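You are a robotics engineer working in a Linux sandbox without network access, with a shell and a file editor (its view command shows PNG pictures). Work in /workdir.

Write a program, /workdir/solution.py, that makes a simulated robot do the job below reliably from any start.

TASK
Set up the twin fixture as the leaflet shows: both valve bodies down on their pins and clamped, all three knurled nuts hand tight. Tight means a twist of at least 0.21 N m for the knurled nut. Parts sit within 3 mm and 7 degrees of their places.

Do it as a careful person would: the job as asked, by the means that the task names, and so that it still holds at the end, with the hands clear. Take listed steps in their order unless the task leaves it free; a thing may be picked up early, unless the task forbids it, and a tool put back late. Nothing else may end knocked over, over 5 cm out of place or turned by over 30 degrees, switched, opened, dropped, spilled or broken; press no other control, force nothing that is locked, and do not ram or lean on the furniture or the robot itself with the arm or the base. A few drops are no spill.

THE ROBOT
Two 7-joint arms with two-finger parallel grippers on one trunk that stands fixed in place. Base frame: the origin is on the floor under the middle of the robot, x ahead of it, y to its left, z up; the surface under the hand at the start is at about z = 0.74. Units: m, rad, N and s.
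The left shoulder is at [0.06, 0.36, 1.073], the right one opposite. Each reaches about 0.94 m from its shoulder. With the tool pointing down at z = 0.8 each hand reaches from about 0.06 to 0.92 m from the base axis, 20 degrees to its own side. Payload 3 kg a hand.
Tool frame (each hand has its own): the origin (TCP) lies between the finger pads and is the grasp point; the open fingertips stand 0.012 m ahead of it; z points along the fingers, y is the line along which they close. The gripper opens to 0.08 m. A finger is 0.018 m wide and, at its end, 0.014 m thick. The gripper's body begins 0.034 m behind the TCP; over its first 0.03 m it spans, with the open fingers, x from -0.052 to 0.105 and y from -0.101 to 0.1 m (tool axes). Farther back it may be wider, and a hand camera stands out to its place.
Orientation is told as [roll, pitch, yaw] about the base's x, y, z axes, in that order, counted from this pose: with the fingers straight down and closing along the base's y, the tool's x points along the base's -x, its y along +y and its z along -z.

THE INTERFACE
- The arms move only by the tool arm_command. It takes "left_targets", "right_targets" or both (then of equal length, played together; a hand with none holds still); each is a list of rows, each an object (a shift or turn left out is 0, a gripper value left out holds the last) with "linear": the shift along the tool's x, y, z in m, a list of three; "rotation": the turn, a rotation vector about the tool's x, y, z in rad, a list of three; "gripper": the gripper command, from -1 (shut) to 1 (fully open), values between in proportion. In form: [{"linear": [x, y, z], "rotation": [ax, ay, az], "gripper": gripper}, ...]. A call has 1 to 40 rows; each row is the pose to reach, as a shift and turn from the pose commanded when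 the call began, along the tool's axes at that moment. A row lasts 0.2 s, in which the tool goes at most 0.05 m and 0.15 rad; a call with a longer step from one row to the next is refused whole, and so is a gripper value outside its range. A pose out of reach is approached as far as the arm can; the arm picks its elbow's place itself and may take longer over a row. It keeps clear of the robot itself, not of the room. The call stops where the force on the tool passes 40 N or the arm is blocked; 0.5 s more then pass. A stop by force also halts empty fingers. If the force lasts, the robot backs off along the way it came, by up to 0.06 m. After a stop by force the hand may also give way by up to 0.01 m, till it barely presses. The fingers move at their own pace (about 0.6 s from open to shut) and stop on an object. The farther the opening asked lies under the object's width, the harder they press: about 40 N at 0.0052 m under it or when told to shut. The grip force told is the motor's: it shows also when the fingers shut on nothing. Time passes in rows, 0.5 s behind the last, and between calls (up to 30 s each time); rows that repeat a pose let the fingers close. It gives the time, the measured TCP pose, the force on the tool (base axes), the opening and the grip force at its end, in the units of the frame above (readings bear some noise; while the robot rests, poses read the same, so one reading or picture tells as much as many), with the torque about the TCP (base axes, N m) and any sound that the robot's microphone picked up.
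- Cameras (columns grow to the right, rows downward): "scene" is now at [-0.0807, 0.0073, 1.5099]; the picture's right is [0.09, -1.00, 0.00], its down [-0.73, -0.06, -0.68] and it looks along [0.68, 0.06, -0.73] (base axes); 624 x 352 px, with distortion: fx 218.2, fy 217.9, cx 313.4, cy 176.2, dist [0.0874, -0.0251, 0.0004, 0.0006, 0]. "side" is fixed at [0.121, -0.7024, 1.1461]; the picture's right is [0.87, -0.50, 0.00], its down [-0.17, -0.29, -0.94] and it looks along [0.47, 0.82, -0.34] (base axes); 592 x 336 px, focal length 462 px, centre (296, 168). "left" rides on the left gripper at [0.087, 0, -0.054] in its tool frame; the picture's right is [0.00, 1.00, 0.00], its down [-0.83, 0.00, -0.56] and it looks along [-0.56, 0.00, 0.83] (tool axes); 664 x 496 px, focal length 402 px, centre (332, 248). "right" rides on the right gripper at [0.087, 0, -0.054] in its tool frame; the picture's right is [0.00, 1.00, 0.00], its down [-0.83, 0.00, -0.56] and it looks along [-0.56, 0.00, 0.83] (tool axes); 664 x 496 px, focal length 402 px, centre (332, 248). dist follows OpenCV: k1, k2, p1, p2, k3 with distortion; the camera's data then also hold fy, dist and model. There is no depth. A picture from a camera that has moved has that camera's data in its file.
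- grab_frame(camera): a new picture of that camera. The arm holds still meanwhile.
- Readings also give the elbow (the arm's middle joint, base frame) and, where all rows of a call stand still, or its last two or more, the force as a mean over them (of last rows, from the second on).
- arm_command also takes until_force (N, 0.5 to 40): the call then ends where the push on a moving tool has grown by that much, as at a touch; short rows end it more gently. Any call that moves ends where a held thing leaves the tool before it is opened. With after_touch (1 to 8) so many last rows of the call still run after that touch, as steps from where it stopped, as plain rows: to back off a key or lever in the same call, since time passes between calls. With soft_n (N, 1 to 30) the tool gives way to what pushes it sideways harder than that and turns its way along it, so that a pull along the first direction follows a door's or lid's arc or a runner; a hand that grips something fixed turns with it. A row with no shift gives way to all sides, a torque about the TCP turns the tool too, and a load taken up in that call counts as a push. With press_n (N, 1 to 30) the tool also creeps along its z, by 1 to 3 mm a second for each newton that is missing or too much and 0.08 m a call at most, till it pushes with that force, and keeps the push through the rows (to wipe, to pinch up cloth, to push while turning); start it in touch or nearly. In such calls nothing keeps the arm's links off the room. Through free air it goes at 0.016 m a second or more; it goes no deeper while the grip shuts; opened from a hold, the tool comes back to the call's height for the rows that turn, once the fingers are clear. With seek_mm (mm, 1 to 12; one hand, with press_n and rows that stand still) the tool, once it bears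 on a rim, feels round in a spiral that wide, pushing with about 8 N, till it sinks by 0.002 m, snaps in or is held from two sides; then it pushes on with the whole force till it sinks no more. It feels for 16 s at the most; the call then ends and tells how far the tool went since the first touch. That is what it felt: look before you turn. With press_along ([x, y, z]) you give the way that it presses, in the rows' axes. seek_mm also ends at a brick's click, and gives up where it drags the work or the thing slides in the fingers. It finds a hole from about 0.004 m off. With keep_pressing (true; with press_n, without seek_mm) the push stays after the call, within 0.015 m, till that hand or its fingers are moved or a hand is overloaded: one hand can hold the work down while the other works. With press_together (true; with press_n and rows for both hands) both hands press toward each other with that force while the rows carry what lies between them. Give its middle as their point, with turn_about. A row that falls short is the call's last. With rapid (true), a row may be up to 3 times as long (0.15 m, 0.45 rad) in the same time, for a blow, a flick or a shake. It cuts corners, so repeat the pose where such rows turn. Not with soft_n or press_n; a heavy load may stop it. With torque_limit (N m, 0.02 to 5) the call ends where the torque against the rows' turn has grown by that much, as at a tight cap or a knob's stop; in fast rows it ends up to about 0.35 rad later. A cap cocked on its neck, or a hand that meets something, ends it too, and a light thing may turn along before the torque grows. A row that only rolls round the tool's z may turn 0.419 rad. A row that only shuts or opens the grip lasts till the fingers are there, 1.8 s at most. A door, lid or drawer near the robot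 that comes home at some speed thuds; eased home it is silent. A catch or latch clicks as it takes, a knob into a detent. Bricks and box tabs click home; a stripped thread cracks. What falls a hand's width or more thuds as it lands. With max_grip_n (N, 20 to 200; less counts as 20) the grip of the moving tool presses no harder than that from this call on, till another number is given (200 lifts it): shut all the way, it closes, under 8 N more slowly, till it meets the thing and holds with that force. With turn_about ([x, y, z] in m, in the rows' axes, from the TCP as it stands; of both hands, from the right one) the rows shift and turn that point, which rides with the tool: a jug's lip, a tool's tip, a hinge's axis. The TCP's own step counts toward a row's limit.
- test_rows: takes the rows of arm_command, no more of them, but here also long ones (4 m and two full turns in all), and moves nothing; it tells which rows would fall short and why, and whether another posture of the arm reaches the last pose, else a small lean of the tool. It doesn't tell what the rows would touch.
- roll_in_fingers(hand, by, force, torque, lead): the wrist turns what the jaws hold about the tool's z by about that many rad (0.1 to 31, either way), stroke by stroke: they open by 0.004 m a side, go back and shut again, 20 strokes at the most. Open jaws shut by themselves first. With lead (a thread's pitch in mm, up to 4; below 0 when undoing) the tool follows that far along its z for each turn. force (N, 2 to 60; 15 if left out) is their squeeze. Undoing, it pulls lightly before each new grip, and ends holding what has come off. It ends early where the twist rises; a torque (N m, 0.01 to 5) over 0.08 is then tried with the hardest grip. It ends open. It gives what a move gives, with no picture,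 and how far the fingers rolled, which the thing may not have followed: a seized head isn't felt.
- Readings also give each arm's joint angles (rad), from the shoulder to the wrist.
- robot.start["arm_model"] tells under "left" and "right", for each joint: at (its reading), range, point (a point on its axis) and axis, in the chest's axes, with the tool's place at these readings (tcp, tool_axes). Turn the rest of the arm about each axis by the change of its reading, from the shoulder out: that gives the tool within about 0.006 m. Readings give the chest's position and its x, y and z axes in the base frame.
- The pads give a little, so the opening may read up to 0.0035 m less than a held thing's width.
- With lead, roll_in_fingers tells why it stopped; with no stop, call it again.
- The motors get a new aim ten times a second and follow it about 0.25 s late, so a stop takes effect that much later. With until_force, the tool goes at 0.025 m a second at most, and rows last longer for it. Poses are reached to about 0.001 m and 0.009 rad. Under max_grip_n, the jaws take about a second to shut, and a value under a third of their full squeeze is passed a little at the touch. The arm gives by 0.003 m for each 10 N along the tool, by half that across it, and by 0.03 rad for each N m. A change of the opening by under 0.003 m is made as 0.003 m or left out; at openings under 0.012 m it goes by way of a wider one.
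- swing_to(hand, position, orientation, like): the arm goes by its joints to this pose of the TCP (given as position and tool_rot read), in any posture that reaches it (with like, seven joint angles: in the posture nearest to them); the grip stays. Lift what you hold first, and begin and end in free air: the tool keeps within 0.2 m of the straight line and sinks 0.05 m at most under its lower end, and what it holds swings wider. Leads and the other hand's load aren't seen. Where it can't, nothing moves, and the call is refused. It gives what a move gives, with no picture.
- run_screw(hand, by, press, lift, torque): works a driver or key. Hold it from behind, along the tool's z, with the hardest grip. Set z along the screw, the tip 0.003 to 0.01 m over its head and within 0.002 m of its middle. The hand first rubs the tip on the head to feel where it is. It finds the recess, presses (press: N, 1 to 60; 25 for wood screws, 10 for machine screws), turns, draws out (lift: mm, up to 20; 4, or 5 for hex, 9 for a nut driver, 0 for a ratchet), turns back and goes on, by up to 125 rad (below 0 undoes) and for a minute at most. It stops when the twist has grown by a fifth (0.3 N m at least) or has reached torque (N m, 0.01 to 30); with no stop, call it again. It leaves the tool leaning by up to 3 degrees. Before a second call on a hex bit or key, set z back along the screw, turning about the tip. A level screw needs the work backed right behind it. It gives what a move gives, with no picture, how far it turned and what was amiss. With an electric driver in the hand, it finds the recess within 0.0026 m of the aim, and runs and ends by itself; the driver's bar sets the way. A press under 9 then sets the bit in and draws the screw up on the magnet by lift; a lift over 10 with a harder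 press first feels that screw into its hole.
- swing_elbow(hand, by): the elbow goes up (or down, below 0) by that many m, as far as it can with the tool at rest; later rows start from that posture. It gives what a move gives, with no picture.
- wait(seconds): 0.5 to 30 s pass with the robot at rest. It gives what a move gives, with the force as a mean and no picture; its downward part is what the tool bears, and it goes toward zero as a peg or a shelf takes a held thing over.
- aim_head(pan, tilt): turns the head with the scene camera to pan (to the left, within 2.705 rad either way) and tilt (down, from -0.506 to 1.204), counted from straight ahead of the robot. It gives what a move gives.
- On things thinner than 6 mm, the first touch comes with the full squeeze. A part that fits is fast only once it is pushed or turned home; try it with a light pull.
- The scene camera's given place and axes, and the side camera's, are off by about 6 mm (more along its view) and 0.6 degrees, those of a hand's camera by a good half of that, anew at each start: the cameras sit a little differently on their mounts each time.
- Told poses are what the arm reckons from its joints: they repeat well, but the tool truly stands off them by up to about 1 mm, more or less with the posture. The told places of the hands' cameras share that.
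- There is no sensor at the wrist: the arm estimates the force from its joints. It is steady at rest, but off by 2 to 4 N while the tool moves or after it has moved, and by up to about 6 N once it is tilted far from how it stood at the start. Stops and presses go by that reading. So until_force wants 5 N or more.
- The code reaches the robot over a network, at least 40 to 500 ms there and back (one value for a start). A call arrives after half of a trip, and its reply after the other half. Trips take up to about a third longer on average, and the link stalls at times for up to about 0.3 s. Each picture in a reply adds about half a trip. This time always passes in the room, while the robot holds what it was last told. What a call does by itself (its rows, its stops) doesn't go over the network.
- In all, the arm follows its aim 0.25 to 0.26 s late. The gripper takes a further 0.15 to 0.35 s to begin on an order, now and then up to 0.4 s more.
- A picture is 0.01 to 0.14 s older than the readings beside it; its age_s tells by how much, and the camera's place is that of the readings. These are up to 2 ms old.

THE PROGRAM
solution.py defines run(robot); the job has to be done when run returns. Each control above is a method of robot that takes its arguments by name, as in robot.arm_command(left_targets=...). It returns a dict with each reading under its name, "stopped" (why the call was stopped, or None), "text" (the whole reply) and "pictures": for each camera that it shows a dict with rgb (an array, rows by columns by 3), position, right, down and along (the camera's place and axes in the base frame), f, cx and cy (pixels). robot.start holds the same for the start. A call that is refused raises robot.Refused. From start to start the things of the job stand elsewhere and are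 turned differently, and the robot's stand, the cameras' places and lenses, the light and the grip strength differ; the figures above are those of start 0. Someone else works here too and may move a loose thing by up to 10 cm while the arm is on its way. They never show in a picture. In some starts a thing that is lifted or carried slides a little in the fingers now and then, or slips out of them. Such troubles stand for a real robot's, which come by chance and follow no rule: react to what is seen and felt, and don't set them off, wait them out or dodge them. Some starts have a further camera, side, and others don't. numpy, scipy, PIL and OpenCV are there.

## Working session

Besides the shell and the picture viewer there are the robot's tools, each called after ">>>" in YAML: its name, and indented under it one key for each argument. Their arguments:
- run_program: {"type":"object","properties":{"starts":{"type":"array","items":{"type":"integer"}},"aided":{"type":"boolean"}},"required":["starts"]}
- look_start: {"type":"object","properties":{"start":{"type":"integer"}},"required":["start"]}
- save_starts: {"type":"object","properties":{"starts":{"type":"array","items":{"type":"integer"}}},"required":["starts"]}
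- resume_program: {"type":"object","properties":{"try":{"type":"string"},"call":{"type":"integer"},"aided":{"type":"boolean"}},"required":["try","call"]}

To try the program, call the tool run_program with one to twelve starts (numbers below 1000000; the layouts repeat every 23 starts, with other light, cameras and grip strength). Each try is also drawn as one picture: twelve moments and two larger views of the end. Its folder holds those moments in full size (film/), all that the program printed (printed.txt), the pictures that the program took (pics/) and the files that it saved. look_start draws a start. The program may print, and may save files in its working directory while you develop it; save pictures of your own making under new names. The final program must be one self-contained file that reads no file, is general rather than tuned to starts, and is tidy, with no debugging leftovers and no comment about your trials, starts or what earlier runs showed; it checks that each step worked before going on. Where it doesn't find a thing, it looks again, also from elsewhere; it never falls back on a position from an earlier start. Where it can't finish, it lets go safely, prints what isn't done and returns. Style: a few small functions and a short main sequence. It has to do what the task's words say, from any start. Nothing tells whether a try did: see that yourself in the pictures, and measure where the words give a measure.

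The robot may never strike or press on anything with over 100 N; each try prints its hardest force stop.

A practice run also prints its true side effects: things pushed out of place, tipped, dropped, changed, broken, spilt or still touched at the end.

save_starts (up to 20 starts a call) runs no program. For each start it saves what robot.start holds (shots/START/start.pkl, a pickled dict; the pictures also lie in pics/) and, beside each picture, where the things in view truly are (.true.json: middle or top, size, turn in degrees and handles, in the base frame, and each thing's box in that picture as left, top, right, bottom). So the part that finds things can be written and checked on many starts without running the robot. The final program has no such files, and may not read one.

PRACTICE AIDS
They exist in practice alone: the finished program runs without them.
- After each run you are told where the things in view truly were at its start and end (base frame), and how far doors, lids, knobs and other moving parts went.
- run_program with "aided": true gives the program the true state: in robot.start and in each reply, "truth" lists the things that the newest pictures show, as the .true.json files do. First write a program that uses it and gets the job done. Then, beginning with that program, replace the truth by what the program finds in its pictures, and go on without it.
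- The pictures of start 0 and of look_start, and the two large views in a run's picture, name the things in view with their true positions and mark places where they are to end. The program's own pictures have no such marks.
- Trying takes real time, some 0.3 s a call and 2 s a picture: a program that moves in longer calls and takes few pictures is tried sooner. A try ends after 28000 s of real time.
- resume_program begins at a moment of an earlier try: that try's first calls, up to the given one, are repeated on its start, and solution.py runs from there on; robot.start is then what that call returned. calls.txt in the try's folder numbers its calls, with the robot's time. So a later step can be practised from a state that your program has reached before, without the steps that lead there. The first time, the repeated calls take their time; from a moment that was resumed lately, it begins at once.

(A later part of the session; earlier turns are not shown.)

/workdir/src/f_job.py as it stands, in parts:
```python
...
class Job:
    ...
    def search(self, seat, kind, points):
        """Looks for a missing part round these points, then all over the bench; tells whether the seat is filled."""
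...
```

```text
truly, at the start (base frame, m): locating pin middle [0.496, 0.006, 0.757], turned -99.0 degrees; locating pin middle [0.772, 0.211, 0.757], turned 153.0 degrees; locating pin middle [0.748, 0.284, 0.757], turned -75.0 degrees; locating pin middle [0.504, 0.077, 0.749], turned -90.0 degrees; heel post middle [0.542, 0.42, 0.764], turned -148.0 degrees; valve body middle [0.435, 0.144, 0.75], turned 123.0 degrees; strap clamp middle [0.625, -0.514, 0.746], turned 163.0 degrees; heel post middle [0.473, 0.379, 0.764], turned -138.0 degrees; valve body middle [0.431, -0.028, 0.75], turned 165.0 degrees; strap clamp middle [0.421, -0.557, 0.746], turned -37.0 degrees; bridge clamp middle [0.486, -0.273, 0.748], turned 82.0 degrees; thick washer middle [0.651, -0.296, 0.763], turned -83.0 degrees; thick washer middle [0.658, -0.355, 0.763], turned -83.0 degrees; thick washer middle [0.666, -0.415, 0.763], turned -83.0 degrees; knurled nut middle [0.424, -0.117, 0.749], turned -1.0 degrees; knurled nut middle [0.514, -0.432, 0.749], turned 84.0 degrees
truly, at the end (base frame, m): locating pin middle [0.59, -0.122, 0.765], turned -113.0 degrees; locating pin middle [0.59, -0.078, 0.765], turned 137.0 degrees; locating pin middle [0.59, -0.022, 0.765], turned -105.0 degrees; locating pin middle [0.59, 0.022, 0.765], turned 111.0 degrees; heel post middle [0.59, 0.084, 0.772], turned -179.0 degrees; valve body middle [0.59, 0.0, 0.78], turned 90.0 degrees; strap clamp middle [0.59, 0.061, 0.796], turned -90.0 degrees; heel post middle [0.59, -0.184, 0.772], turned 147.0 degrees; valve body middle [0.59, -0.101, 0.78], turned 89.0 degrees; strap clamp middle [0.589, -0.161, 0.796], turned 90.0 degrees; bridge clamp middle [0.59, -0.05, 0.793], turned 91.0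 degrees; thick washer middle [0.589, 0.054, 0.804], turned 33.0 degrees; thick washer middle [0.589, -0.05, 0.804], turned -128.0 degrees; thick washer middle [0.59, -0.154, 0.804], turned -37.0 degrees; knurled nut middle [0.59, -0.154, 0.816], turned 52.0 degrees; knurled nut middle [0.59, -0.05, 0.816], turned 178.0 degrees
 t1225    seated False [ 0.7 -0.   0. ] 0.2 
#393 t1225    seated False [0.5 0.8 0. ] 0.19 
#393 t1225    seated False [0.2 0.7 0. ] 0.21 
#411 t1271    search -> False [(array([ 489. , -164.5,  754.6]), 0.47, 0)] TRUE [([0.59, -0.154, 0.816], 0), ([0.59, -0.05, 0.816], 0)]
#413 t1297 knurled nut STOPOVER left c47.8 w30 (0.493,-0.166,0.019) y-25 p-0 st0.603 w1.2 -> (0.426,0.106,0.019) y-135 p-0 st0.373 w-1.0
#415 t1306    located [-0.2  0.5  0. ] 3.1deg sc 0.55 loose 1 
#420 t1317    in hand [-0.6 -0.3 -1.2] [-0.  -1.1 -0.1] sc 0.54 w 28.8 
#421 t1321    feel True [ 1.  -0.3 -1.5] F [-1.4, 0.8, 0.9]
#425 t1334 knurled nut STOPOVER right c14.9 w30 (0.425,0.105,0.018) y45 p-30 st0.449 w-0.9 -> (0.542,0.070,0.036) y165 p60 st0.521 w1.4
knurled nut: it is not where it was seen
#435 t1361    seated False [0. 0. 0.] 0.0 
#435 t1361    seated False [0. 0. 0.] 0.0 
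#435 t1361    seated False [0. 0. 0.] 0.0 
#435 t1361    search -> False [(array([426.2, 115.1, 754.6]), 0.69, 0)] TRUE [([0.59, -0.154, 0.816], 0), ([0.59, -0.05, 0.816], 0)]
#437 t1374 knurled nut STOPOVER left c15.1 w30 (0.417,0.106,0.021) y-135 p55 st0.395 w-1.0 -> (0.428,0.156,0.022) y-75 p-35 st0.308 w-0.0
#439 t1381    located [-0.2  1.1  0. ] 0.6deg sc 0.63 loose 1 
#444 t1395    in hand [-0.3 -0.2  0.1] [-0.1 -1.1  0.1] sc 0.85 w 28.6 
#445 t1398    feel True [ 0.6 -0.7  0.5] F [-1.6, -0.7, -0.4]
#448 t1401 knurled nut left c0.0 w30 (0.429,0.149,0.018) y-75 p-0 st0.354 w-0.0 -> (0.589,0.053,0.093) y-75 p-0 st0.525 w0.0
#450 t1405    located [ 0.3 -0.6  0. ] 0.0deg sc 0.56 loose 1 
#455 t1415    in hand [-0.4 -0.2  0.1] [-0.1  0.6 -0. ] sc 0.82 w 28.8 
#456 t1419    feel False [ 0.2  0.1 -0.5] F [-3.2, 0.6, 4.6]
#457 t1482    roll [590.1  53.7 829.6] 17.977 7 None
#458 t1543    roll [589.8  53.9 826.8] 15.708 6 None
#459 t1568    roll [589.8  53.9 826.3] 2.356 3 the twist at the wrist rose to the torque asked for
#462 t1571    seated True [ 0.1  0.6 -0.2] 0.59 
#472 t1589    twist 0.40 |25| 22 41 41 51 39 43 |0|
#475 t1591    seated True [-0.2  0.3 -0.1] 0.74  true [(array([ 0.8,  0.6, -0. ]), 51.0, 0)]
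#507 t1640    twist 0.35 |25| 12 16 19 15 18 2 10 7 2 -4 4 13 30 24 25 30 23 37 33 28 22 29 31 40 40 32 37 |0|
#510 t1643    seated True [-0.2 -0.5 -0.2] 0.47  true [(array([ 0.7,  0.6, -0. ]), 178.0, 0)]
#530 t1679    twist 0.35 |25| 38 32 25 18 24 20 24 16 31 31 34 28 38 35 46 |0|
#533 t1682    seated True [-0.4  0.2 -0.2] 0.68 
Done: all parts are seated and the nuts are tight.
#534 t1689 end

start 10: the program ran to its end; ended at 1152 s after 367 calls; force stops 0; side effects: none; picture: runs/014_start10/film.png
truly, at the start (base frame, m): locating pin middle [0.599, 0.501, 0.757], turned 38.0 degrees; locating pin middle [0.51, 0.49, 0.757], turned 153.0 degrees; locating pin middle [0.714, 0.307, 0.757], turned -47.0 degrees; locating pin middle [0.449, 0.138, 0.749], turned 91.0 degrees; heel post middle [0.378, 0.493, 0.764], turned -177.0 degrees; valve body middle [0.412, 0.321, 0.75], turned -103.0 degrees; strap clamp middle [0.5, -0.266, 0.746], turned 163.0 degrees; heel post middle [0.365, 0.017, 0.764], turned 36.0 degrees; valve body middle [0.404, 0.194, 0.75], turned 163.0 degrees; strap clamp middle [0.681, -0.425, 0.746], turned 161.0 degrees; bridge clamp middle [0.442, -0.391, 0.748], turned -52.0 degrees; thick washer middle [0.647, -0.232, 0.763], turned -110.0 degrees; thick washer middle [0.627, -0.288, 0.763], turned -110.0 degrees; thick washer middle [0.607, -0.345, 0.763], turned -110.0 degrees; knurled nut middle [0.656, -0.012, 0.749], turned 144.0 degrees; knurled nut middle [0.386, -0.098, 0.749], turned 149.0 degrees
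truly, at the end (base frame, m): locating pin middle [0.54, 0.028, 0.765], turned 8.0 degrees; locating pin middle [0.54, -0.028, 0.765], turned 92.0 degrees; locating pin middle [0.54, -0.072, 0.765], turned -77.0 degrees; locating pin middle [0.54, 0.072, 0.765], turned -81.0 degrees; heel post middle [0.54, 0.134, 0.772], turned 121.0 degrees; valve body middle [0.541, 0.05, 0.78], turned -90.0 degrees; strap clamp middle [0.541, 0.112, 0.796], turned -89.0 degrees; heel post middle [0.54, -0.134, 0.772], turned 37.0 degrees; valve body middle [0.54, -0.051, 0.78], turned 89.0 degrees; strap clamp middle [0.54, -0.11, 0.796], turned 91.0 degrees; bridge clamp middle [0.54, 0.0, 0.793], turned -90.0 degrees; thick washer middle [0.541, 0.0, 0.804], turned -114.0 degrees; thick washer middle [0.54, -0.103, 0.804], turned -127.0 degrees; knurled nut middle [0.54, 0.104, 0.816], turned -45.0 degrees; knurled nut middle [0.54, 0.0, 0.816], turned -136.0 degrees; knurled nut middle [0.54, -0.104, 0.816], turned 27.0 degrees
539,-0.104,0.092) y75 p-0 st0.456 w0.0
#236 t508    located [ 1.1 -0.   0. ] 0.0deg sc 0.66 loose 3 
#241 t518    in hand [-0.8 -0.3 -0.2] [ 0.2  1.3 -0. ] sc 0.77 w 29.6 
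#242 t522    feel True [ 0.1 -1.6 -0.3] F [-1.3, -0.8, -1.3]
#243 t588    roll [ 539.4 -103.8  831.3] 19.024 7 None
#244 t649    roll [ 539.5 -103.9  828.6] 15.533 6 None
#245 t674    roll [ 540.  -103.6  828.1] 1.937 3 the twist at the wrist rose to the torque asked for
#248 t676    seated True [-0.   0.  -0.2] 0.69 
#250 t683 knurled nut left c0.0 w30 (0.385,-0.097,0.018) y-134 p-0 st0.485 w-0.6 -> (0.539,0.000,0.092) y-75 p-0 st0.512 w0.1
#252 t691    located [ 1.3 -0.6  0. ] 0.0deg sc 0.47 loose 2  true [(array([ 0.1, -0.4,  0.2]), 149.0, 0)]
#257 t701    in hand [ 0.5 -0.2  0.1] [-0.   0.4  0. ] sc 0.78 w 28.7  true [(array([ 0.3, -0.6,  1.6]), -151.0, 1)]
#258 t704    feel False [ 1.4  0.3 -0.5] F [1.0, 1.0, 5.3]
#259 t768    roll [539.9  -0.  829.3] 19.024 7 None
#260 t830    roll [539.9  -0.6 826.6] 15.708 6 None
#261 t858    roll [540.3  -0.2 826.4] 2.217 3 the twist at the wrist rose to the torque asked for
#264 t862    seated True [ 1.1 -1.2 -0.2] 0.55  true [(array([ 1.1, -0.2,  0.2]), -136.0, 0)]
#265 t862 knurled nut left c0.5 w30 (0.655,-0.012,0.018) y-166 p-0 st0.623 w-1.5 -> (0.539,0.104,0.092) y-75 p-0 st0.456 w-0.0
#267 t866    located [1.7 0.2 0. ] 0.0deg sc 0.61 loose 1  true [(array([-0.5,  0.1,  0.2]), 144.0, 0)]
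#272 t877    in hand [ 0.4 -0.1 -0.1] [ 0.2  1.  -0. ] sc 0.76 w 29.1  true [(array([ 0.7, -0.7,  0.6]), -124.0, 1)]
#273 t881    feel True [1.1 0.4 0.7] F [0.4, 0.1, 1.5]
#274 t944    roll [539.9 103.7 830. ] 18.85 7 None
#275 t1005    roll [540.  103.9 827.5] 15.708 6 None
#276 t1029    roll [539.9 103.8 827. ] 1.536 3 the twist at the wrist rose to the torque asked for
#279 t1032    seated True [ 0.8  0.3 -0.2] 0.56  true [(array([ 0.8, -0.2,  0.2]), -42.0, 0)]
#338 t1097    twist 0.34 |23| 13 25 35 31 33 26 25 34 32 38 31 32 22 18 20 15 16 14 23 22 16 12 18 32 20 17 11 10 |0| -3 |22| 13 11 14 18 11 13 15 -2 -1 0 13 23 36 37 29 30 29 30 26 32 37 41 32 36 |0|
#341 t1099    seated True [ 1.6  0.6 -0.2] 0.57 
#351 t1114    twist 0.38 |23| 42 41 38 35 38 35 |0|
#354 t1117    seated True [ 0.5  1.3 -0.2] 0.54  true [(array([ 1.1, -0.2,  0.2]), -136.0, 0)]
#363 t1142    twist 0.36 |23| 48 56 53 58 |0|
#366 t1144    seated True [-0.7 -0.5 -0.2] 0.74  true [(array([ 0.8, -0.2,  0.2]), -45.0, 0)]
Done: all parts are seated and the nuts are tight.
#367 t1152 end
```

```bash
cd /workdir && python3 brief.py runs/014_start1 | grep -v "seated False" | cut -c1-330 | head -40; python3 brief.py runs/014_start7 | grep -v "seated False" | cut -c1-330 | head -24
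```

```text
===== runs/014_start1
#35 t63 survey [690.5 -1. 760.7 0. leaflet 20 [('loca', 4), ('valv', 2), ('heel', 2), ('brid', 1), ('stra', 2), ('wash', 3), ('knur', 3)]
#50 t121 locating pin left c0.5 w8 (0.650,0.310,0.038) y-45 p-0 st0.512 w0.1 -> (0.691,-0.029,0.046) y-75 p-0 st0.658 w0.0
#56 t136 STOP [632.4 220.2 842.2] 0.0 stopped in row 6 (left hand): the held thing left the tool
locating pin: stopped in row 6 (left hand): the held thing left the tool
#64 t151 search -> False [(([829.8, 358.3, 757.7]), 0.98, 1), (([718.8, 465.9, 757.7]), 0.69, 1), (([601.5, 234.7, 749.6]), 0.73, 0)] TRUE [([0.69, -0.072, 0.765], 0), ([0.601, 0.236, 0.749], 90), ([0.829, 0.36, 0.757], 0), ([0.716, 0.467, 0.757], 0)]
#65 t151 locating pin left c0.7 w8 (0.830,0.358,0.038) y-45 p-0 st0.688 w0.0 -> (0.691,-0.029,0.046) y-105 p-0 st0.658 w-0.5
#71 t166 STOP [795.4 266. 813.2] 0.0 stopped in row 7 (left hand): the held thing left the tool
locating pin: stopped in row 7 (left hand): the held thing left the tool
#79 t181 search -> False [(([718.8, 465.9, 757.7]), 0.69, 1), (([601.5, 234.7, 749.6]), 0.73, 0), (([794.4, 281.2, 749.6]), 0.7, 0)] TRUE [([0.69, -0.072, 0.765], 0), ([0.601, 0.236, 0.749], 90), ([0.794, 0.283, 0.749], 90), ([0.716, 0.467, 0.757], 0)]
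#80 t181 locating pin left c1.0 w8 (0.719,0.465,0.038) y-60 p5 st0.592 w-0.4 -> (0.691,-0.030,0.046) y-90 p5 st0.667 w-0.2
#87 t200 in hand [-0.3 -6.7 -7.4] [-0. -9.3 0. ] sc 0.44 w 6.9 true [(([-0.4, 7.5, 7. ]), -168.0, 1)]
#88 t204 feel True [-0.2 0.4 3.5] F [-0.8, 0.2, -0.9]
#91 t208 feel True [-0. 0.4 2.2] F [-0.5, -2.1, 0.4]
#100 t225 search -> False [(([601.5, 234.7, 749.6]), 0.73, 0), (([794.4, 281.2, 749.6]), 0.7, 0), (([693.6, -43.5, 770.1]), 0.59, 0)] TRUE [([0.69, -0.072, 0.765], 0), ([0.601, 0.236, 0.749], 90), ([0.794, 0.283, 0.749], 90), ([0.693, -0.043, 0.769], 90)]
#101 t225 locating pin STOPOVER left c66.0 w18 (0.693,-0.040,0.039) y-89 p-0 st0.667 w-0.2 -> (0.643,0.049,0.038) y0 p-0 st0.579 w1.3
#103 t258 located [-0.3 0.1 0. ] 0.9deg sc 0.52 loose 16 true [(([ -3.3, -28.6, -5.1]), -31.0, 0), (([-0.3, 0.4, -1.1]), -179.0, 90)]
#113 t313 locating pin STOPOVER right c15.2 w18 (0.638,0.049,0.037) y0 p-30 st0.565 w-1.4 -> (0.641,0.054,0.046) y135 p60 st0.642 w1.0
#115 t321 located [-0.1 -6. 0. ] 0.3deg sc 0.54 loose 16 true [(([ 0.6, 1. , -0.6]), -91.0, 90)]
#137 t402 locating pin STOPOVER left c66.8 w34 (0.602,0.234,0.019) y-19 p-10 st0.452 w0.7 -> (0.647,0.046,0.038) y-90 p5 st0.592 w-0.3
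locating pin: it is not where it was seen
#147 t423 search -> False [(([794.4, 281.2, 749.6]), 0.7, 0), (([601.3, 234.2, 749.6]), 0.66, 0)] TRUE [([0.69, -0.072, 0.765], 0), ([0.601, 0.236, 0.749], 90), ([0.794, 0.283, 0.749], 90), ([0.69, -0.028, 0.765], 180)]
#148 t423 locating pin STOPOVER left c73.0 w34 (0.604,0.233,0.018) y160 p-0 st0.483 w-2.5 -> (0.532,-0.119,0.018) y-135 p-0 st0.594 w-0.8
locating pin: something is in the way
#158 t481 search -> False [(([794.4, 281.2, 749.6]), 0.7, 0), (([601.1, 233.9, 749.6]), 0.67, 0)] TRUE [([0.69, -0.072, 0.765], 0), ([0.601, 0.236, 0.749], 90), ([0.794, 0.283, 0.749], 90), ([0.69, -0.028, 0.765], 180)]
#160 t516 locating pin STOPOVER right c73.7 w34 (0.601,0.234,0.019) y161 p15 st0.707 w1.2 -> (0.529,-0.122,0.019) y45 p-0 st0.451 w-0.5
locating pin: something is in the way
#171 t550 search -> False [(([794.4, 281.2, 749.6]), 0.7, 0), (([601.3, 234. , 749.6]), 0.69, 0)] TRUE [([0.69, -0.072, 0.765], 0), ([0.601, 0.236, 0.749], 90), ([0.794, 0.283, 0.749], 90), ([0.69, -0.028, 0.765], 180)]
#172 t550 locating pin STOPOVER left c73.8 w34 (0.601,0.234,0.019) y161 p15 st0.439 w-2.5 -> (0.530,-0.119,0.019) y-90 p-0 st0.593 w0.0
locating pin: something is in the way
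#182 t607 search -> False [(([794.4, 281.2, 749.6]), 0.7, 0), (([601.3, 234.3, 749.6]), 0.68, 0)] TRUE [([0.69, -0.072, 0.765], 0), ([0.601, 0.236, 0.749], 90), ([0.794, 0.283, 0.749], 90), ([0.69, -0.028, 0.765], 180)]
#184 t642 locating pin STOPOVER right c76.3 w34 (0.601,0.234,0.019) y-20 p-15 st0.707 w-2.0 -> (0.610,-0.199,0.019) y90 p-0 st0.497 w0.5
locating pin: it is not where it was seen
#195 t676 search -> False [(([794.4, 281.2, 749.6]), 0.7, 0), (([601.2, 233.9, 749.6]), 0.67, 0)] TRUE [([0.69, -0.072, 0.765], 0), ([0.601, 0.236, 0.749], 90), ([0.794, 0.283, 0.749], 90), ([0.69, -0.028, 0.765], 180)]
#196 t676 heel post STOPOVER left c2.2 w16 (0.635,0.233,0.040) y-48 p-0 st0.508 w0.2 -> (0.491,0.479,0.040) y-30 p-0 st0.369 w-0.0
#207 t727 locating pin STOPOVER left c73.4 w34 (0.605,0.233,0.018) y-19 p5 st0.500 w0.7 -> (0.610,-0.203,0.018) y-90 p-10 st0.685 w0.0
locating pin: it is not where it was seen
#217 t778 search -> False [(([794.4, 281.2, 749.6]), 0.7, 0), (([601.3, 234. , 749.6]), 0.69, 0)] TRUE [([0.69, -0.072, 0.765], 0), ([0.601, 0.236, 0.749], 90), ([0.794, 0.283, 0.749], 90), ([0.69, -0.028, 0.765], 180)]
#218 t778 locating pin STOPOVER left c77.2 w34 (0.606,0.232,0.015) y160 p-15 st0.538 w-2.5 -> (0.532,-0.120,0.017) y-135 p15 st0.598 w-0.8
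locating pin: it is not where it was seen
===== runs/014_start7
#35 t62 survey [640.8 149.6 760.3 0. leaflet 20 [('loca', 4), ('valv', 2), ('heel', 2), ('brid', 1), ('stra', 2), ('wash', 3), ('knur', 3)]
#36 t62 locating pin left c0.9 w8 (0.771,0.303,0.037) y-30 p-0 st0.632 w0.3 -> (0.641,0.078,0.045) y-75 p-0 st0.563 w-0.1
#42 t94 STOP [640.7 78.3 810. ] 0.0 stopped in row 14 (left hand): the held thing left the tool
locating pin: stopped in row 14 (left hand): the held thing left the tool
#44 t97 SOUND heard thud, thud
#73 t166 search -> False [(([562.8, 436.7, 757.3]), 0.93, 1), (([543. , 157.9, 749.3]), 0.8, 0)] TRUE [([0.562, 0.437, 0.757], 0), ([0.516, 0.505, 0.757], 0), ([0.751, -1.069, 0.009], 90), ([0.543, 0.158, 0.749], 90)]
#87 t207 locating pin STOPOVER left c15.4 w18 (0.535,0.158,0.017) y2 p-30 st0.386 w1.2 -> (0.657,-0.007,0.046) y-120 p60 st0.663 w-0.8
#98 t239 locating pin left c0.7 w8 (0.661,-0.000,0.057) y-120 p-0 st0.616 w-0.8 -> (0.641,0.122,0.045) y-75 p-0 st0.546 w-0.1
#132 t315 search -> False [(([517. , 505.4, 757.3]), 0.5, 1)] TRUE [([0.64, 0.078, 0.765], 0), ([0.516, 0.505, 0.757], 0), ([0.751, -1.069, 0.009], 90), ([0.64, 0.122, 0.765], 0)]
#134 t333 locating pin left c0.6 w8 (0.517,0.505,0.037) y0 p-0 st0.402 w0.5 -> (0.641,0.178,0.045) y-75 p-0 st0.527 w-0.2
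#168 t409 search -> False [] TRUE [([0.64, 0.078, 0.765], 0), ([0.64, 0.178, 0.765], 0), ([0.751, -1.069, 0.009], 90), ([0.64, 0.122, 0.765], 0)]
#192 t475 search -> False [] TRUE [([0.64, 0.078, 0.765], 0), ([0.64, 0.178, 0.765], 0), ([0.751, -1.069, 0.009], 90), ([0.64, 0.122, 0.765], 0)]
#216 t542 search -> False [] TRUE [([0.64, 0.078, 0.765], 0), ([0.64, 0.178, 0.765], 0), ([0.751, -1.069, 0.009], 90), ([0.64, 0.122, 0.765], 0)]
#240 t609 search -> False [] TRUE [([0.64, 0.078, 0.765], 0), ([0.64, 0.178, 0.765], 0), ([0.751, -1.069, 0.009], 90), ([0.64, 0.122, 0.765], 0)]
#264 t676 search -> False [] TRUE [([0.64, 0.078, 0.765], 0), ([0.64, 0.178, 0.765], 0), ([0.751, -1.069, 0.009], 90), ([0.64, 0.122, 0.765], 0)]
#288 t746 search -> False [] TRUE [([0.64, 0.078, 0.765], 0), ([0.64, 0.178, 0.765], 0), ([0.751, -1.069, 0.009], 90), ([0.64, 0.122, 0.765], 0)]
#312 t814 search -> False [] TRUE [([0.64, 0.078, 0.765], 0), ([0.64, 0.178, 0.765], 0), ([0.751, -1.069, 0.009], 90), ([0.64, 0.122, 0.765], 0)]
#336 t880 search -> False [] TRUE [([0.64, 0.078, 0.765], 0), ([0.64, 0.178, 0.765], 0), ([0.751, -1.069, 0.009], 90), ([0.64, 0.122, 0.765], 0)]
#360 t944 search -> False [] TRUE [([0.64, 0.078, 0.765], 0), ([0.64, 0.178, 0.765], 0), ([0.751, -1.069, 0.009], 90), ([0.64, 0.122, 0.765], 0)]
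#384 t1010 search -> False [] TRUE [([0.64, 0.078, 0.765], 0), ([0.64, 0.178, 0.765], 0), ([0.751, -1.069, 0.009], 90), ([0.64, 0.122, 0.765], 0)]
#408 t1075 search -> False [] TRUE [([0.64, 0.078, 0.765], 0), ([0.64, 0.178, 0.765], 0), ([0.751, -1.069, 0.009], 90), ([0.64, 0.122, 0.765], 0)]
#432 t1143 search -> False [] TRUE [([0.64, 0.078, 0.765], 0), ([0.64, 0.178, 0.765], 0), ([0.751, -1.069, 0.009], 90), ([0.64, 0.122, 0.765], 0)]
Not done, still to be seated: locating pin, valve body, valve body, heel post, heel post, bridge clamp, strap clamp, strap clamp, washer, washer, washer, knurled nut, knurled nut, knurled nut
```

```bash
cd /workdir && grep -h "left the tool" runs/01[24]_*/printed.txt | grep STOP | cut -c1-110; for d in runs/01[24]_*; do echo $d $(grep -c "left the tool" $d/printed.txt) $(grep "in hand" $d/printed.txt | python3 -c "
import sys,re
o=[]
for l in sys.stdin:
    v=[float(x) for x in re.findall(r'-?\d+\.\d*',l)]
    if max(map(abs,v[:3]))>2.6 or max(map(abs,v[3:6]))>2.5:o.append((l.split()[0],v[:7]))
print(o)"); done; sed -n '/^#40 /,/^#45 /p' runs/014_start7/texts.txt | cut -c1-400; sed -n 36,46p runs/014_start7/calls.txt | cut -c1-200
```

```text
#287 t964    STOP [479.8 -82.8 807.1] 0.0 stopped in row 9 (right hand): the held thing left the tool; the com
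#158 t378    STOP [488.1 295.6 771.3] 0.0 stopped in row 8 (left hand): the held thing left the tool; the comm
#56 t136    STOP [632.4 220.2 842.2] 0.0 stopped in row 6 (left hand): the held thing left the tool; the comma
#71 t166    STOP [795.4 266.  813.2] 0.0 stopped in row 7 (left hand): the held thing left the tool; the comma
#201 t436    STOP [ 450.2 -193.   786. ] 0.0 stopped in row 13 (right hand): the held thing left the tool; the
#158 t368    STOP [701.4  81.2 813.8] 0.0 stopped in row 7 (left hand): the held thing left the tool; the comm
#43 t108    STOP [ 523.2 -123.8  809.8] 0.0 stopped in row 9 (right hand): the held thing left the tool; the c
#95 t227    STOP [505.9  40.  795.5] 0.0 stopped in row 9 (left hand): the held thing left the tool; the comma
#145 t342    STOP [472.6  44.4 787.2] 0.0398 stopped in row 7 (left hand): the held thing left the tool; the c
#202 t480    STOP [ 486.  -184.2  795.8] 0.0 stopped in row 7 (right hand): the held thing left the tool; the 
#279 t667    STOP [485.4 -92.7 778. ] 0.0 stopped in row 19 (right hand): the held thing left the tool; the co
#306 t726    STOP [ 501.7 -303.3  773.9] 0.0 stopped in row 8 (right hand): the held thing left the tool; the 
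#321 t757    STOP [ 522.5 -332.5  772.6] 0.0 stopped in row 5 (right hand): the held thing left the tool; the 
#379 t1194    STOP [ 478.1 -102.6  804.4] 0.0 stopped in row 9 (right hand): the held thing left the tool; the
#172 t393    STOP [490.4 307.7 774. ] 0.0216 stopped in row 7 (left hand): the held thing left the tool; the c
#343 t1022    STOP [525.8 114.8 788.2] 0.0 stopped in row 11 (left hand): the held thing left the tool; the co
#42 t94    STOP [640.7  78.3 810. ] 0.0 stopped in row 14 (left hand): the held thing left the tool; the comma
#54 t105    STOP [627.3 198.1 812.7] 0.0 stopped in row 13 (left hand): the held thing left the tool; the comm
#142 t288    STOP [545.1 406.1 773.8] 0.0 stopped in row 5 (left hand): the held thing left the tool; the comm
runs/012_start0 0 []
runs/012_start16 0 []
runs/012_start2 2 [('#47', [-0.5, -0.7, 0.1, -0.0, 5.4, 0.0, 0.68]), ('#84', [1.4, 1.5, -2.3, -0.0, 8.7, -0.0, 0.97]), ('#191', [-0.1, 0.9, -3.5, 0.0, -6.3, -0.1, 0.86])]
runs/012_start6 2 [('#119', [0.4, 1.3, -2.7, -0.2, -0.1, -0.0, 0.91]), ('#186', [0.1, 2.7, -2.6, -0.7, 2.1, 0.0, 0.73]), ('#210', [0.4, 0.8, -3.2, 0.0, -1.7, -0.2, 0.79])]
runs/014_start1 4 [('#87', [-0.3, -6.7, -7.4, -0.0, -9.3, 0.0, 0.44])]
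runs/014_start10 2 []
runs/014_start11 0 [('#85', [-0.3, 0.9, 0.5, 0.1, 10.8, 0.0, 0.8]), ('#241', [0.9, 0.9, 1.4, -0.0, 10.2, 0.0, 0.63]), ('#244', [-1.3, -1.0, -1.5, -0.1, -13.0, 0.0, 0.67])]
runs/014_start14 0 []
runs/014_start17 2 []
runs/014_start2 16 [('#232', [-0.2, 0.4, -4.1, 0.0, -2.0, 0.1, 0.81])]
runs/014_start21 0 [('#46', [0.1, 2.7, -2.9, 0.0, 1.4, 0.0, 0.74]), ('#206', [0.1, 0.1, -2.8, -0.0, -1.6, 0.1, 0.79])]
runs/014_start3 0 [('#111', [-0.0, -0.1, -0.3, 0.1, 2.6, 0.0, 0.61]), ('#222', [0.1, 0.2, -0.2, 0.0, 2.9, -0.0, 0.68]), ('#329', [0.3, -2.8, 0.6, 0.1, -1.3, 0.1, 0.68]), ('#341', [0.0, -0.4, 3.7, 0.1, -9.5, -0.1, 0.67])]
runs/014_start4 4 [('#289', [-0.4, 1.4, -2.1, -0.0, -2.6, 0.0, 0.85])]
runs/014_start5 0 [('#146', [2.7, 0.3, -1.8, -0.0, -0.6, 0.1, 0.78])]
runs/014_start7 2 []
runs/014_start9 4 []
#40 arm_command {'left_targets': 9, 'until_force': 8}
clock: 89.0
left_position: [0.7697, 0.3026, 0.7775]
left_tool_rot: [0.0, 0.003, -0.506]
left_force: [0.8, 1.5, 0.7]
left_wrist_torque: [-0.21, 0.14, 0.02]
left_width: 0.0196
left_finger_force: 0.0
left_joint angles: [-0.077, 0.915, 0.194, 1.471, -0.22, 0.78, -0.305]
left_elbow: [0.3599, 0.367, 1.2021]
right_position: [0.3481, -0.5781, 1.0809]
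right_tool_rot: [0.0, 0.0, -0.002]
right_force: [-0.8, 0.6, 0.1]
right_wrist_torque: [-0.15, -0.01, 0.02]
right_width: 0.0799
right_finger_force: 0.1
right_joint angles: [-0.506, -0.599, -0.129, 2.616, -0.08, 1.121, -0.576]
right_elbow: [-0.0421, -0.3161, 1.38]
left joints allow a turn about the tool's z of: [3.665, -2.793]
chest position: [-0.0001, -0.0001, 1.0731]
chest axes: [[1.0, 0.0, 0.0001], [0.0, 1.0, 0.0], [-0.0001, 0.0, 1.0]]
head pan, tilt: [0.108, 0.827]
#41 arm_command {'left_targets': 1, 'max_grip_n': 40}
clock: 90.5
left_position: [0.7696, 0.3027, 0.7775]
left_tool_rot: [0.0, 0.003, -0.506]
left_force: [0.8, 1.6, 0.7]
left_mean force: [0.82, 1.79, 0.53]
left_wrist_torque: [-0.24, 0.13, 0.03]
left_width: 0.007
left_finger_force: 28.0
left_joint angles: [-0.079, 0.915, 0.195, 1.471, -0.22, 0.78, -0.305]
left_elbow: [0.3599, 0.367, 1.2021]
right_position: [0.3481, -0.5782, 1.0809]
right_tool_rot: [0.0, 0.0, -0.004]
right_force: [-0.7, 0.6, 0.1]
right_mean force: [-0.72, 0.61, 0.08]
right_wrist_torque: [-0.15, 0.01, 0.01]
right_width: 0.0799
right_finger_force: 0.1
right_joint angles: [-0.506, -0.599, -0.129, 2.616, -0.08, 1.121, -0.576]
right_elbow: [-0.0421, -0.3161, 1.38]
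left joints allow a turn about the tool's z of: [3.665, -2.793]
chest position: [0.0, -0.0001, 1.0731]
chest axes: [[1.0, 0.0, 0.0], [0.0, 1.0, 0.0], [0.0, 0.0, 1.0]]
head pan, tilt: [0.108, 0.827]
#42 arm_command {'left_targets': 14}
clock: 94.0
left_position: [0.6407, 0.0783, 0.81]
left_tool_rot: [0.0, -0.002, -1.306]
left_force: [0.0, 2.3, 0.1]
left_wrist_torque: [-0.31, -0.03, 0.1]
left_width: 0.0
left_finger_force: 21.7
left_joint angles: [0.089, 0.707, 0.386, 1.817, -0.391, 0.693, -0.611]
left_elbow: [0.3202, 0.306, 1.2629]
right_position: [0.348, -0.5782, 1.0809]
right_tool_rot: [0.0, 0.0, -0.004]
right_force: [-1.4, 1.9, -0.3]
right_wrist_torque: [-0.3, -0.04, -0.01]
right_width: 0.0799
right_finger_force: 0.0
right_joint angles: [-0.506, -0.599, -0.129, 2.616, -0.08, 1.121, -0.576]
right_elbow: [-0.0421, -0.3161, 1.38]
left joints allow a turn about the tool's z of: [3.316, -3.491]
chest position: [0.0, -0.0001, 1.0731]
chest axes: [[1.0, -0.0001, 0.0], [0.0001, 1.0, -0.0001], [0.0, 0.0001, 1.0]]
head pan, tilt: [0.108, 0.827]
stopped in row 14 (left hand): the held thing left the tool; the commanded pose is now the measured one
#43 arm_command {'left_targets': 1, 'max_grip_n': 40}
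clock: 95.2
left_position: [0.6407, 0.0783, 0.8101]
left_tool_rot: [0.0, -0.002, -1.306]
left_force: [0.0, 2.2, 0.1]
left_mean force: [-0.08, 2.23, 0.13]
left_wrist_torque: [-0.32, -0.04, 0.1]
left_width: 0.0118
left_finger_force: 0.2
left_joint angles: [0.089, 0.707, 0.386, 1.817, -0.391, 0.693, -0.611]
left_elbow: [0.3199, 0.3058, 1.2639]
right_position: [0.3481, -0.5782, 1.0809]
right_tool_rot: [0.0, 0.0, -0.004]
right_force: [-1.5, 1.8, -0.3]
right_mean force: [-1.46, 1.82, -0.31]
right_wrist_torque: [-0.28, -0.03, -0.02]
right_width: 0.0799
right_finger_force: 0.3
right_joint angles: [-0.506, -0.599, -0.129, 2.616, -0.08, 1.121, -0.576]
right_elbow: [-0.0421, -0.3161, 1.38]
left joints allow a turn about the tool's z of: [3.316, -3.491]
chest position: [0.0, -0.0001, 1.0731]
chest axes: [[1.0, 0.0, 0.0], [0.0, 1.0, 0.0], [0.0, 0.0, 1.0]]
head pan, tilt: [0.108, 0.827]
#44 arm_command {'left_targets': 4}
clock: 96.8
left_position: [0.6406, 0.0783, 0.8699]
left_tool_rot: [0.0, -0.002, -1.306]
left_force: [0.7, 1.0, -1.7]
left_wrist_torque: [0.01, 0.13, 0.1]
left_width: 0.0118
left_finger_force: 0.0
left_joint angles: [0.056, 0.593, 0.431, 1.834, -0.335, 0.785, -0.644]
left_elbow: [0.297, 0.3118, 1.2929]
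right_position: [0.3481, -0.5781, 1.0808]
right_tool_rot: [0.0, 0.0, -0.004]
right_force: [-1.4, 1.9, -0.2]
right_wrist_torque: [-0.29, -0.04, -0.02]
right_width: 0.0799
right_finger_force: 0.1
right_joint angles: [-0.506, -0.599, -0.129, 2.615, -0.08, 1.121, -0.576]
right_elbow: [-0.0421, -0.3161, 1.38]
left joints allow a turn about the tool's z of: [3.316, -3.491]
chest position: [0.0, -0.0001, 1.0731]
chest axes: [[1.0, 0.0, 0.0], [0.0, 1.0, 0.0], [0.0, 0.0, 1.0]]
head pan, tilt: [0.108, 0.827]
heard: thud, thud
#45 arm_command {'left_targets': 23}
36 79.7 s test_rows
37 83.8 s arm_command
38 84.1 s grab_frame
39 86.5 s arm_command
40 89.0 s arm_command
41 90.5 s arm_command
42 94.0 s arm_command
43 95.2 s arm_command
44 96.8 s arm_command
45 102.2 s arm_command
46 102.5 s grab_frame
```

View /workdir/runs/014_start7/film.png

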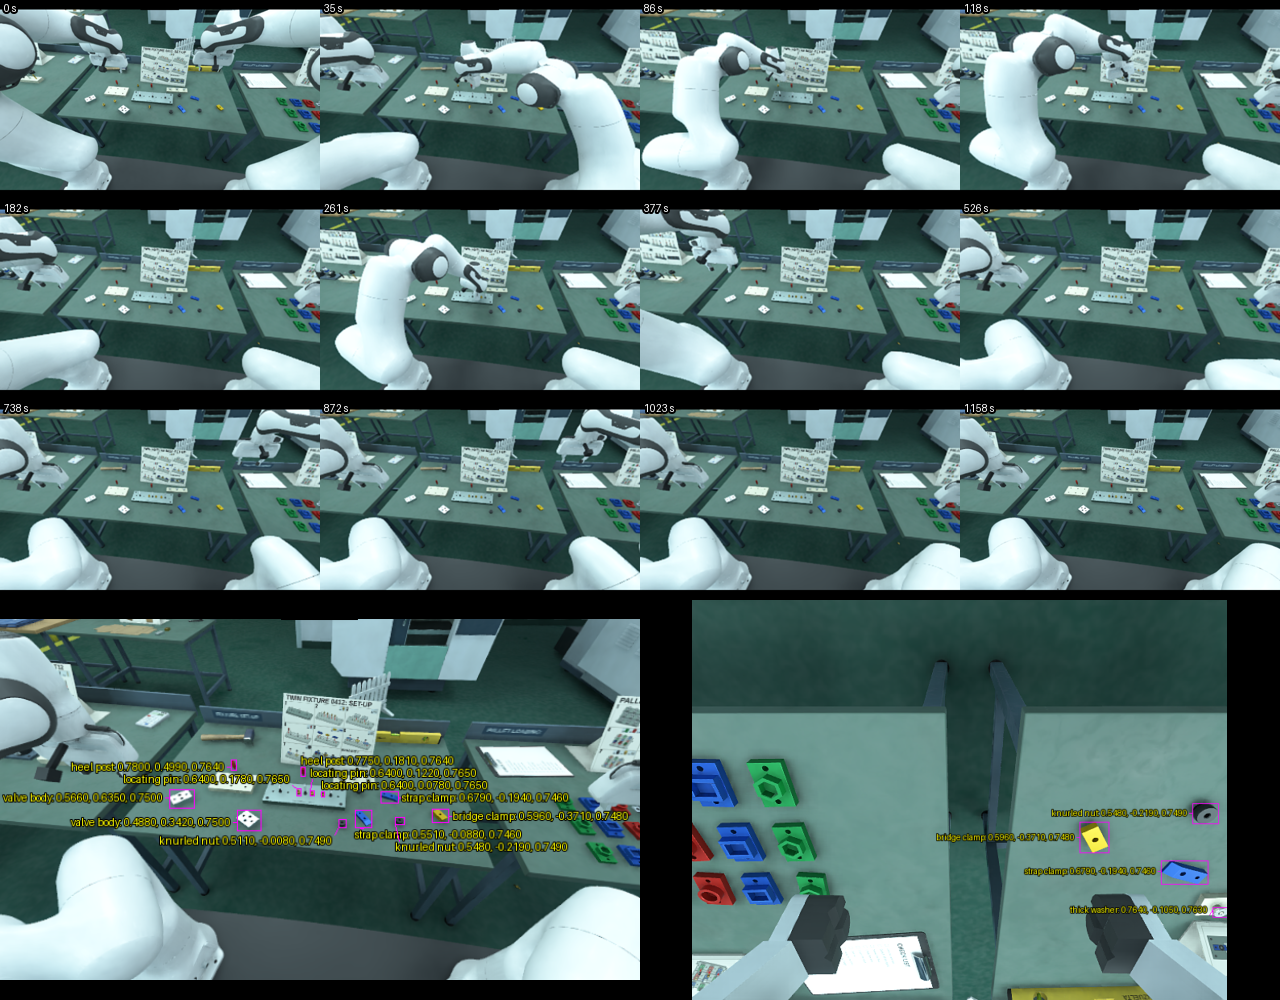

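```bash
cd /workdir && cat > slips.py <<'E'
import sys,re,os
for d in sys.argv[1:]:
    f=f'{d}/log.txt' if os.path.exists(f'{d}/log.txt') else f'{d}/printed.txt'
    L=open(f).read().splitlines();last=None
    for i,l in enumerate(L):
        if re.match(r'#\d+ t\d+ [a-z].* -> ',l):last=l
        if 'STOP [' in l and 'left the tool' in l:
            s=next((x for x in L[i:] if 'search ->' in x),'')
            m=re.match(r'#\d+ t\d+ (.*?) (left|right) c\S+ (w\d+) (\(.*?\)).*-> (\(.*?\))',last)
            print(d[5:],l.split()[0],m[1],m[3],m[4],'->',m[5],'| stop',re.search(r'\[.*?\]',l)[0],re.search(r'row \d+',l)[0],'\n      ',s[s.find('TRUE'):].replace('0.','.'))
E
python3 slips.py runs/01[24]_*
```

```text
012_start2 #287 knurled nut w30 (0.469,-0.251,0.018) -> (0.589,0.053,0.093) | stop [479.8 -82.8 807.1] row 9 
       TRUE [([.59, -.05, .816], 0), ([.59, -.154, .816], 0)]
012_start6 #158 heel post STOPOVER w16 (0.529,0.360,0.016) -> (0.475,0.274,0.016) | stop [488.1 295.6 771.3] row 8 
       TRUE [([.504, .333, .748], 90), ([.64, -.134, .772], 0)]
014_start1 #56 locating pin w8 (0.650,0.310,0.038) -> (0.691,-0.029,0.046) | stop [632.4 220.2 842.2] row 6 
       TRUE [([.69, -.072, .765], 0), ([.601, .236, .749], 90), ([.829, .36, .757], 0), ([.716, .467, .757], 0)]
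014_start1 #71 locating pin w8 (0.830,0.358,0.038) -> (0.691,-0.029,0.046) | stop [795.4 266.  813.2] row 7 
       TRUE [([.69, -.072, .765], 0), ([.601, .236, .749], 90), ([.794, .283, .749], 90), ([.716, .467, .757], 0)]
014_start10 #201 washer w23 (0.626,-0.288,0.031) -> (0.539,0.000,0.077) | stop [ 450.2 -193.   786. ] row 13 
       TRUE [([.647, -.232, .763], 0), ([.454, -.241, .742], 0), ([.54, -.104, .804], 0)]
014_start17 #158 heel post w16 (0.591,0.075,0.040) -> (0.739,0.084,0.048) | stop [701.4  81.2 813.8] row 7 
       TRUE [([.653, .064, .748], 90), ([.74, -.184, .772], 0)]
014_start2 #43 locating pin w8 (0.496,0.005,0.037) -> (0.589,-0.123,0.045) | stop [ 523.2 -123.8  809.8] row 9 
       TRUE [([.491, -.102, .757], 0), ([.772, .211, .757], 0), ([.748, .284, .757], 0), ([.504, .077, .749], 90)]
014_start2 #95 locating pin STOPOVER w18 (0.496,0.076,0.016) -> (0.540,-0.106,0.044) | stop [505.9  40.  795.5] row 9 
       TRUE [([.59, -.122, .765], 0), ([.59, -.078, .765], 0), ([.59, -.022, .765], 0), ([.499, .048, .749], 90)]
014_start2 #145 valve body w50 (0.435,0.143,0.018) -> (0.589,-0.000,0.048) | stop [472.6  44.4 787.2] row 7 
       TRUE [([.446, .11, .75], 0), ([.59, -.101, .78], 0)]
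014_start2 #202 bridge clamp w26 (0.486,-0.274,0.018) -> (0.589,-0.051,0.063) | stop [ 486.  -184.2  795.8] row 7 
       TRUE [([.485, -.252, .748], 0)]
014_start2 #279 washer w23 (0.650,-0.297,0.031) -> (0.589,0.053,0.077) | stop [485.4 -92.7 778. ] row 19 
       TRUE [([.485, -.151, .742], 0), ([.589, -.05, .804], 0), ([.59, -.154, .804], 0)]
014_start2 #306 knurled nut w30 (0.513,-0.433,0.018) -> (0.589,-0.155,0.093) | stop [ 501.7 -303.3  773.9] row 8 
       TRUE [([.424, -.117, .749], 0), ([.509, -.371, .749], 0)]
014_start2 #321 knurled nut w30 (0.508,-0.371,0.018) -> (0.589,-0.155,0.093) | stop [ 522.5 -332.5  772.6] row 5 
       TRUE [([.424, -.117, .749], 0), ([.508, -.37, .749], 0)]
014_start2 #379 knurled nut w30 (0.469,-0.251,0.018) -> (0.589,0.053,0.093) | stop [ 478.1 -102.6  804.4] row 9 
       TRUE [([.59, -.154, .816], 0), ([.59, -.05, .816], 0)]
014_start4 #172 valve body w50 (0.464,0.417,0.019) -> (0.640,0.101,0.049) | stop [490.4 307.7 774. ] row 7 
       TRUE [([.474, .38, .75], 0), ([.64, -.001, .78], 0)]
014_start4 #343 knurled nut w30 (0.457,-0.069,0.019) -> (0.640,0.154,0.093) | stop [525.8 114.8 788.2] row 11 
       TRUE [([.64, .05, .816], 0), ([.64, -.054, .816], 0)]
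014_start7 #42 locating pin w8 (0.771,0.303,0.037) -> (0.641,0.078,0.045) | stop [640.7  78.3 810. ] row 14 
       TRUE [([.562, .437, .757], 0), ([.516, .505, .757], 0), ([.751, -1.069, .009], 90), ([.543, .158, .749], 90)]
014_start9 #54 locating pin w8 (0.818,0.301,0.037) -> (0.691,0.023,0.045) | stop [627.3 198.1 812.7] row 13 
       TRUE [([.614, .229, .749], 90), ([.69, -.022, .765], 0), ([.769, .485, .757], 0), ([.852, .381, .757], 0)]
014_start9 #142 valve body w50 (0.537,0.458,0.018) -> (0.691,0.101,0.048) | stop [545.1 406.1 773.8] row 5 
       TRUE [([.69, -.001, .78], 0), ([.536, .455, .75], 0)]
```

```bash
cd /workdir && cat t16.py t17.py t18.py && ls runs/014_start1/*.b64 | tail -3 && python3 brief.py runs/014_start1 | grep -v "seated False" | cut -c1-200 | sed -n 41,56p
```

```text
from t14 import *
import zlib,base64
def state(path):
    d=pickle.loads(zlib.decompress(base64.b64decode(open(path).read())));B=Bench.__new__(Bench);B.__dict__=d
    B.loose=[Part(KINDS[k],p,sc) for k,p,sc in B.loose];B.placed=[Part(KINDS[k],p,sc) for k,p,sc in B.placed];return B
def draw(B,out='tmp/o.png'):
    m=B.heights().tight;im=cv2.applyColorMap(np.clip(np.sqrt(np.clip(m-B.z,0,1))*700,0,255).astype(np.uint8),cv2.COLORMAP_JET)[::-1,::-1]
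    cv2.imwrite(out,im)
if __name__=='__main__':
    B=state(sys.argv[1]);draw(B)
    print([(p.kind.name[:4],(p.middle*1e3).round(),round(p.score,2)) for p in B.loose])
    kind=STEPS[len(B.placed)][0];H=[Hand(R,'left'),Hand(R,'right')]
    for p in B.of(kind):
        maps=B.heights(without=p);tools,widths,costs=holds(kind)
        for h in H:
            P=(p.pose@variants(kind)@tools[:,None]);W=np.broadcast_to(widths[:,None],P.shape[:2]).ravel();P=P.reshape(-1,4,4)
            ok=np.isfinite(h.strain(P));print(h.name,ok.sum())
            f,r=h.room(P[ok],np.minimum(W[ok]+PLAY,OPEN),maps.tight,maps)
            o=np.argsort(-np.minimum(f,r))[:12]
            for i in o:
                Q=P[ok][i];w=np.stack(h.wrist(Q),-2)
                print(desc(h,Q),f'w{W[ok][i]*1e3:.0f} fingers {f[i]*1e3:.1f} hand {gaps(Q,HAND,maps.roomy)*1e3:.1f} wrist',(w[:,2]-WRIST_RADIUS-maps.wide[cells(w)])*1e3)
from t16 import *
B=state(sys.argv[1]);H=[Hand(R,'left'),Hand(R,'right')]
kind,y,z,yaw=STEPS[len(B.placed)];seat=Part(kind,B.fixture@shift(0,y*MM,z*MM)@turn(z=yaw));goal=Part(kind,raised(seat.pose,LET_GO.get(kind,0)))
for i in range(4):
    t0=time.time();m=next_move(B,H,B.of(kind),goal)
    print(f'{m.part.kind.name[:6]} {"" if m.goal is goal else "STOP"} {m.hand.name[0]} c{m.cost:.1f} w{m.width*1e3:.0f}',desc(m.hand,m.take),'->',desc(m.hand,m.give),f'{time.time()-t0:.1f}s')
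    B.loose.remove(m.part)
    if m.goal is goal:break
    B.loose.append(m.goal)
from t16 import *
# routes drawn on the height map
B=state(sys.argv[1]);H=[Hand(R,'left'),Hand(R,'right')]
m=B.heights().tight;im=cv2.applyColorMap(np.clip(np.sqrt(np.clip(m-B.z,0,1))*700,0,255).astype(np.uint8),cv2.COLORMAP_JET)
def fake(self,*c,opening=None):
    P=np.array(self.sweep([self.pose,*c],.045));self.pose=P[-1];cv2.polylines(im,[np.int32((P[:,:2,3]-CORNER)/CELL)[:,::-1].copy()],False,col,1);print(len(P),(P[:,2,3]*1e3-740).round().astype(int))
Hand.move=fake
for kind,y,z,yaw in STEPS[len(B.placed):]:
    seat=Part(kind,B.fixture@shift(0,y*MM,z*MM)@turn(z=yaw));goal=Part(kind,raised(seat.pose,LET_GO.get(kind,0)))
    for i in range(4):
        m=next_move(B,H,sorted(B.of(kind),key=lambda p:p.middle[1]),goal);h=m.hand;print(kind.name);t0=time.time()
        col=(0,255,0);h.travel(raised(m.take,.06),B.heights(),opening=.05);h.pose=m.take;B.forget(m.part)
        col=(255,255,255);h.travel(raised(m.give,(12+kind.entry*(m.goal is goal))*MM),B.heights(),apply(m.held,kind.cloud));h.pose=raised(m.give,.06);print(time.time()-t0)
        if m.goal is goal:break
        B.loose.append(m.goal)
    B.placed.append(seat)
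cv2.imwrite('tmp/o.png',cv2.resize(im[::-1,::-1][:460,100:850],None,fx=1.6,fy=1.6))
runs/014_start1/state_0319.b64
runs/014_start1/state_0325.b64
runs/014_start1/state_0331.b64
#229 t837 search -> False [(([794.4, 281.2, 749.6]), 0.7, 0), (([601.3, 234. , 749.6]), 0.71, 0)] TRUE [([0.69, -0.072, 0.765], 0), ([0.601, 0.236, 0.749], 90), ([0.794, 0.283, 0.749], 90), ([0.69, -0
#230 t837 valve body STOPOVER left c3.2 w70 (0.563,0.228,0.019) y-18 p-0 st0.445 w0.7 -> (0.811,0.479,0.019) y-90 p-0 st0.681 w-0.9
#242 t914 locating pin STOPOVER right c15.3 w18 (0.598,0.226,0.017) y70 p-30 st0.647 w-0.4 -> (0.641,0.054,0.046) y135 p60 st0.642 w1.0
#253 t942 locating pin right c0.7 w8 (0.647,0.049,0.058) y90 p-0 st0.631 w0.2 -> (0.691,0.027,0.046) y75 p-0 st0.657 w-0.0
#271 t1002 search -> False [(([794.6, 281.5, 749.6]), 0.74, 0)] TRUE [([0.69, -0.072, 0.765], 0), ([0.69, 0.028, 0.765], 180), ([0.794, 0.283, 0.749], 90), ([0.69, -0.028, 0.765], 180)]
#277 t1032 search -> False [(([794.6, 281.3, 749.6]), 0.71, 0)] TRUE [([0.69, -0.072, 0.765], 0), ([0.69, 0.028, 0.765], 180), ([0.794, 0.283, 0.749], 90), ([0.69, -0.028, 0.765], 180)]
#283 t1061 search -> False [(([794.6, 281.4, 749.6]), 0.72, 0)] TRUE [([0.69, -0.072, 0.765], 0), ([0.69, 0.028, 0.765], 180), ([0.794, 0.283, 0.749], 90), ([0.69, -0.028, 0.765], 180)]
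#289 t1088 search -> False [(([794.5, 281.3, 749.6]), 0.69, 0)] TRUE [([0.69, -0.072, 0.765], 0), ([0.69, 0.028, 0.765], 180), ([0.794, 0.283, 0.749], 90), ([0.69, -0.028, 0.765], 180)]
#295 t1118 search -> False [(([794.8, 281.3, 749.6]), 0.74, 0)] TRUE [([0.69, -0.072, 0.765], 0), ([0.69, 0.028, 0.765], 180), ([0.794, 0.283, 0.749], 90), ([0.69, -0.028, 0.765], 180)]
#301 t1150 search -> False [(([794.5, 281.3, 749.6]), 0.7, 0)] TRUE [([0.69, -0.072, 0.765], 0), ([0.69, 0.028, 0.765], 180), ([0.794, 0.283, 0.749], 90), ([0.69, -0.028, 0.765], 180)]
#307 t1181 search -> False [(([794.4, 281.6, 749.6]), 0.71, 0)] TRUE [([0.69, -0.072, 0.765], 0), ([0.69, 0.028, 0.765], 180), ([0.794, 0.283, 0.749], 90), ([0.69, -0.028, 0.765], 180)]
#313 t1213 search -> False [(([794.8, 281.2, 749.6]), 0.72, 0)] TRUE [([0.69, -0.072, 0.765], 0), ([0.69, 0.028, 0.765], 180), ([0.794, 0.283, 0.749], 90), ([0.69, -0.028, 0.765], 180)]
#319 t1244 search -> False [(([794.6, 281.4, 749.6]), 0.69, 0)] TRUE [([0.69, -0.072, 0.765], 0), ([0.69, 0.028, 0.765], 180), ([0.794, 0.283, 0.749], 90), ([0.69, -0.028, 0.765], 180)]
#325 t1274 search -> False [(([794.5, 281.3, 749.6]), 0.72, 0)] TRUE [([0.69, -0.072, 0.765], 0), ([0.69, 0.028, 0.765], 180), ([0.794, 0.283, 0.749], 90), ([0.69, -0.028, 0.765], 180)]
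#331 t1305 search -> False [(([794.6, 281.4, 749.6]), 0.71, 0)] TRUE [([0.69, -0.072, 0.765], 0), ([0.69, 0.028, 0.765], 180), ([0.794, 0.283, 0.749], 90), ([0.69, -0.028, 0.765], 180)]
#337 t1333 search -> False [(([794.4, 281.3, 749.6]), 0.73, 0)] TRUE [([0.69, -0.072, 0.765], 0), ([0.69, 0.028, 0.765], 180), ([0.794, 0.283, 0.749], 90), ([0.69, -0.028, 0.765], 180)]
```

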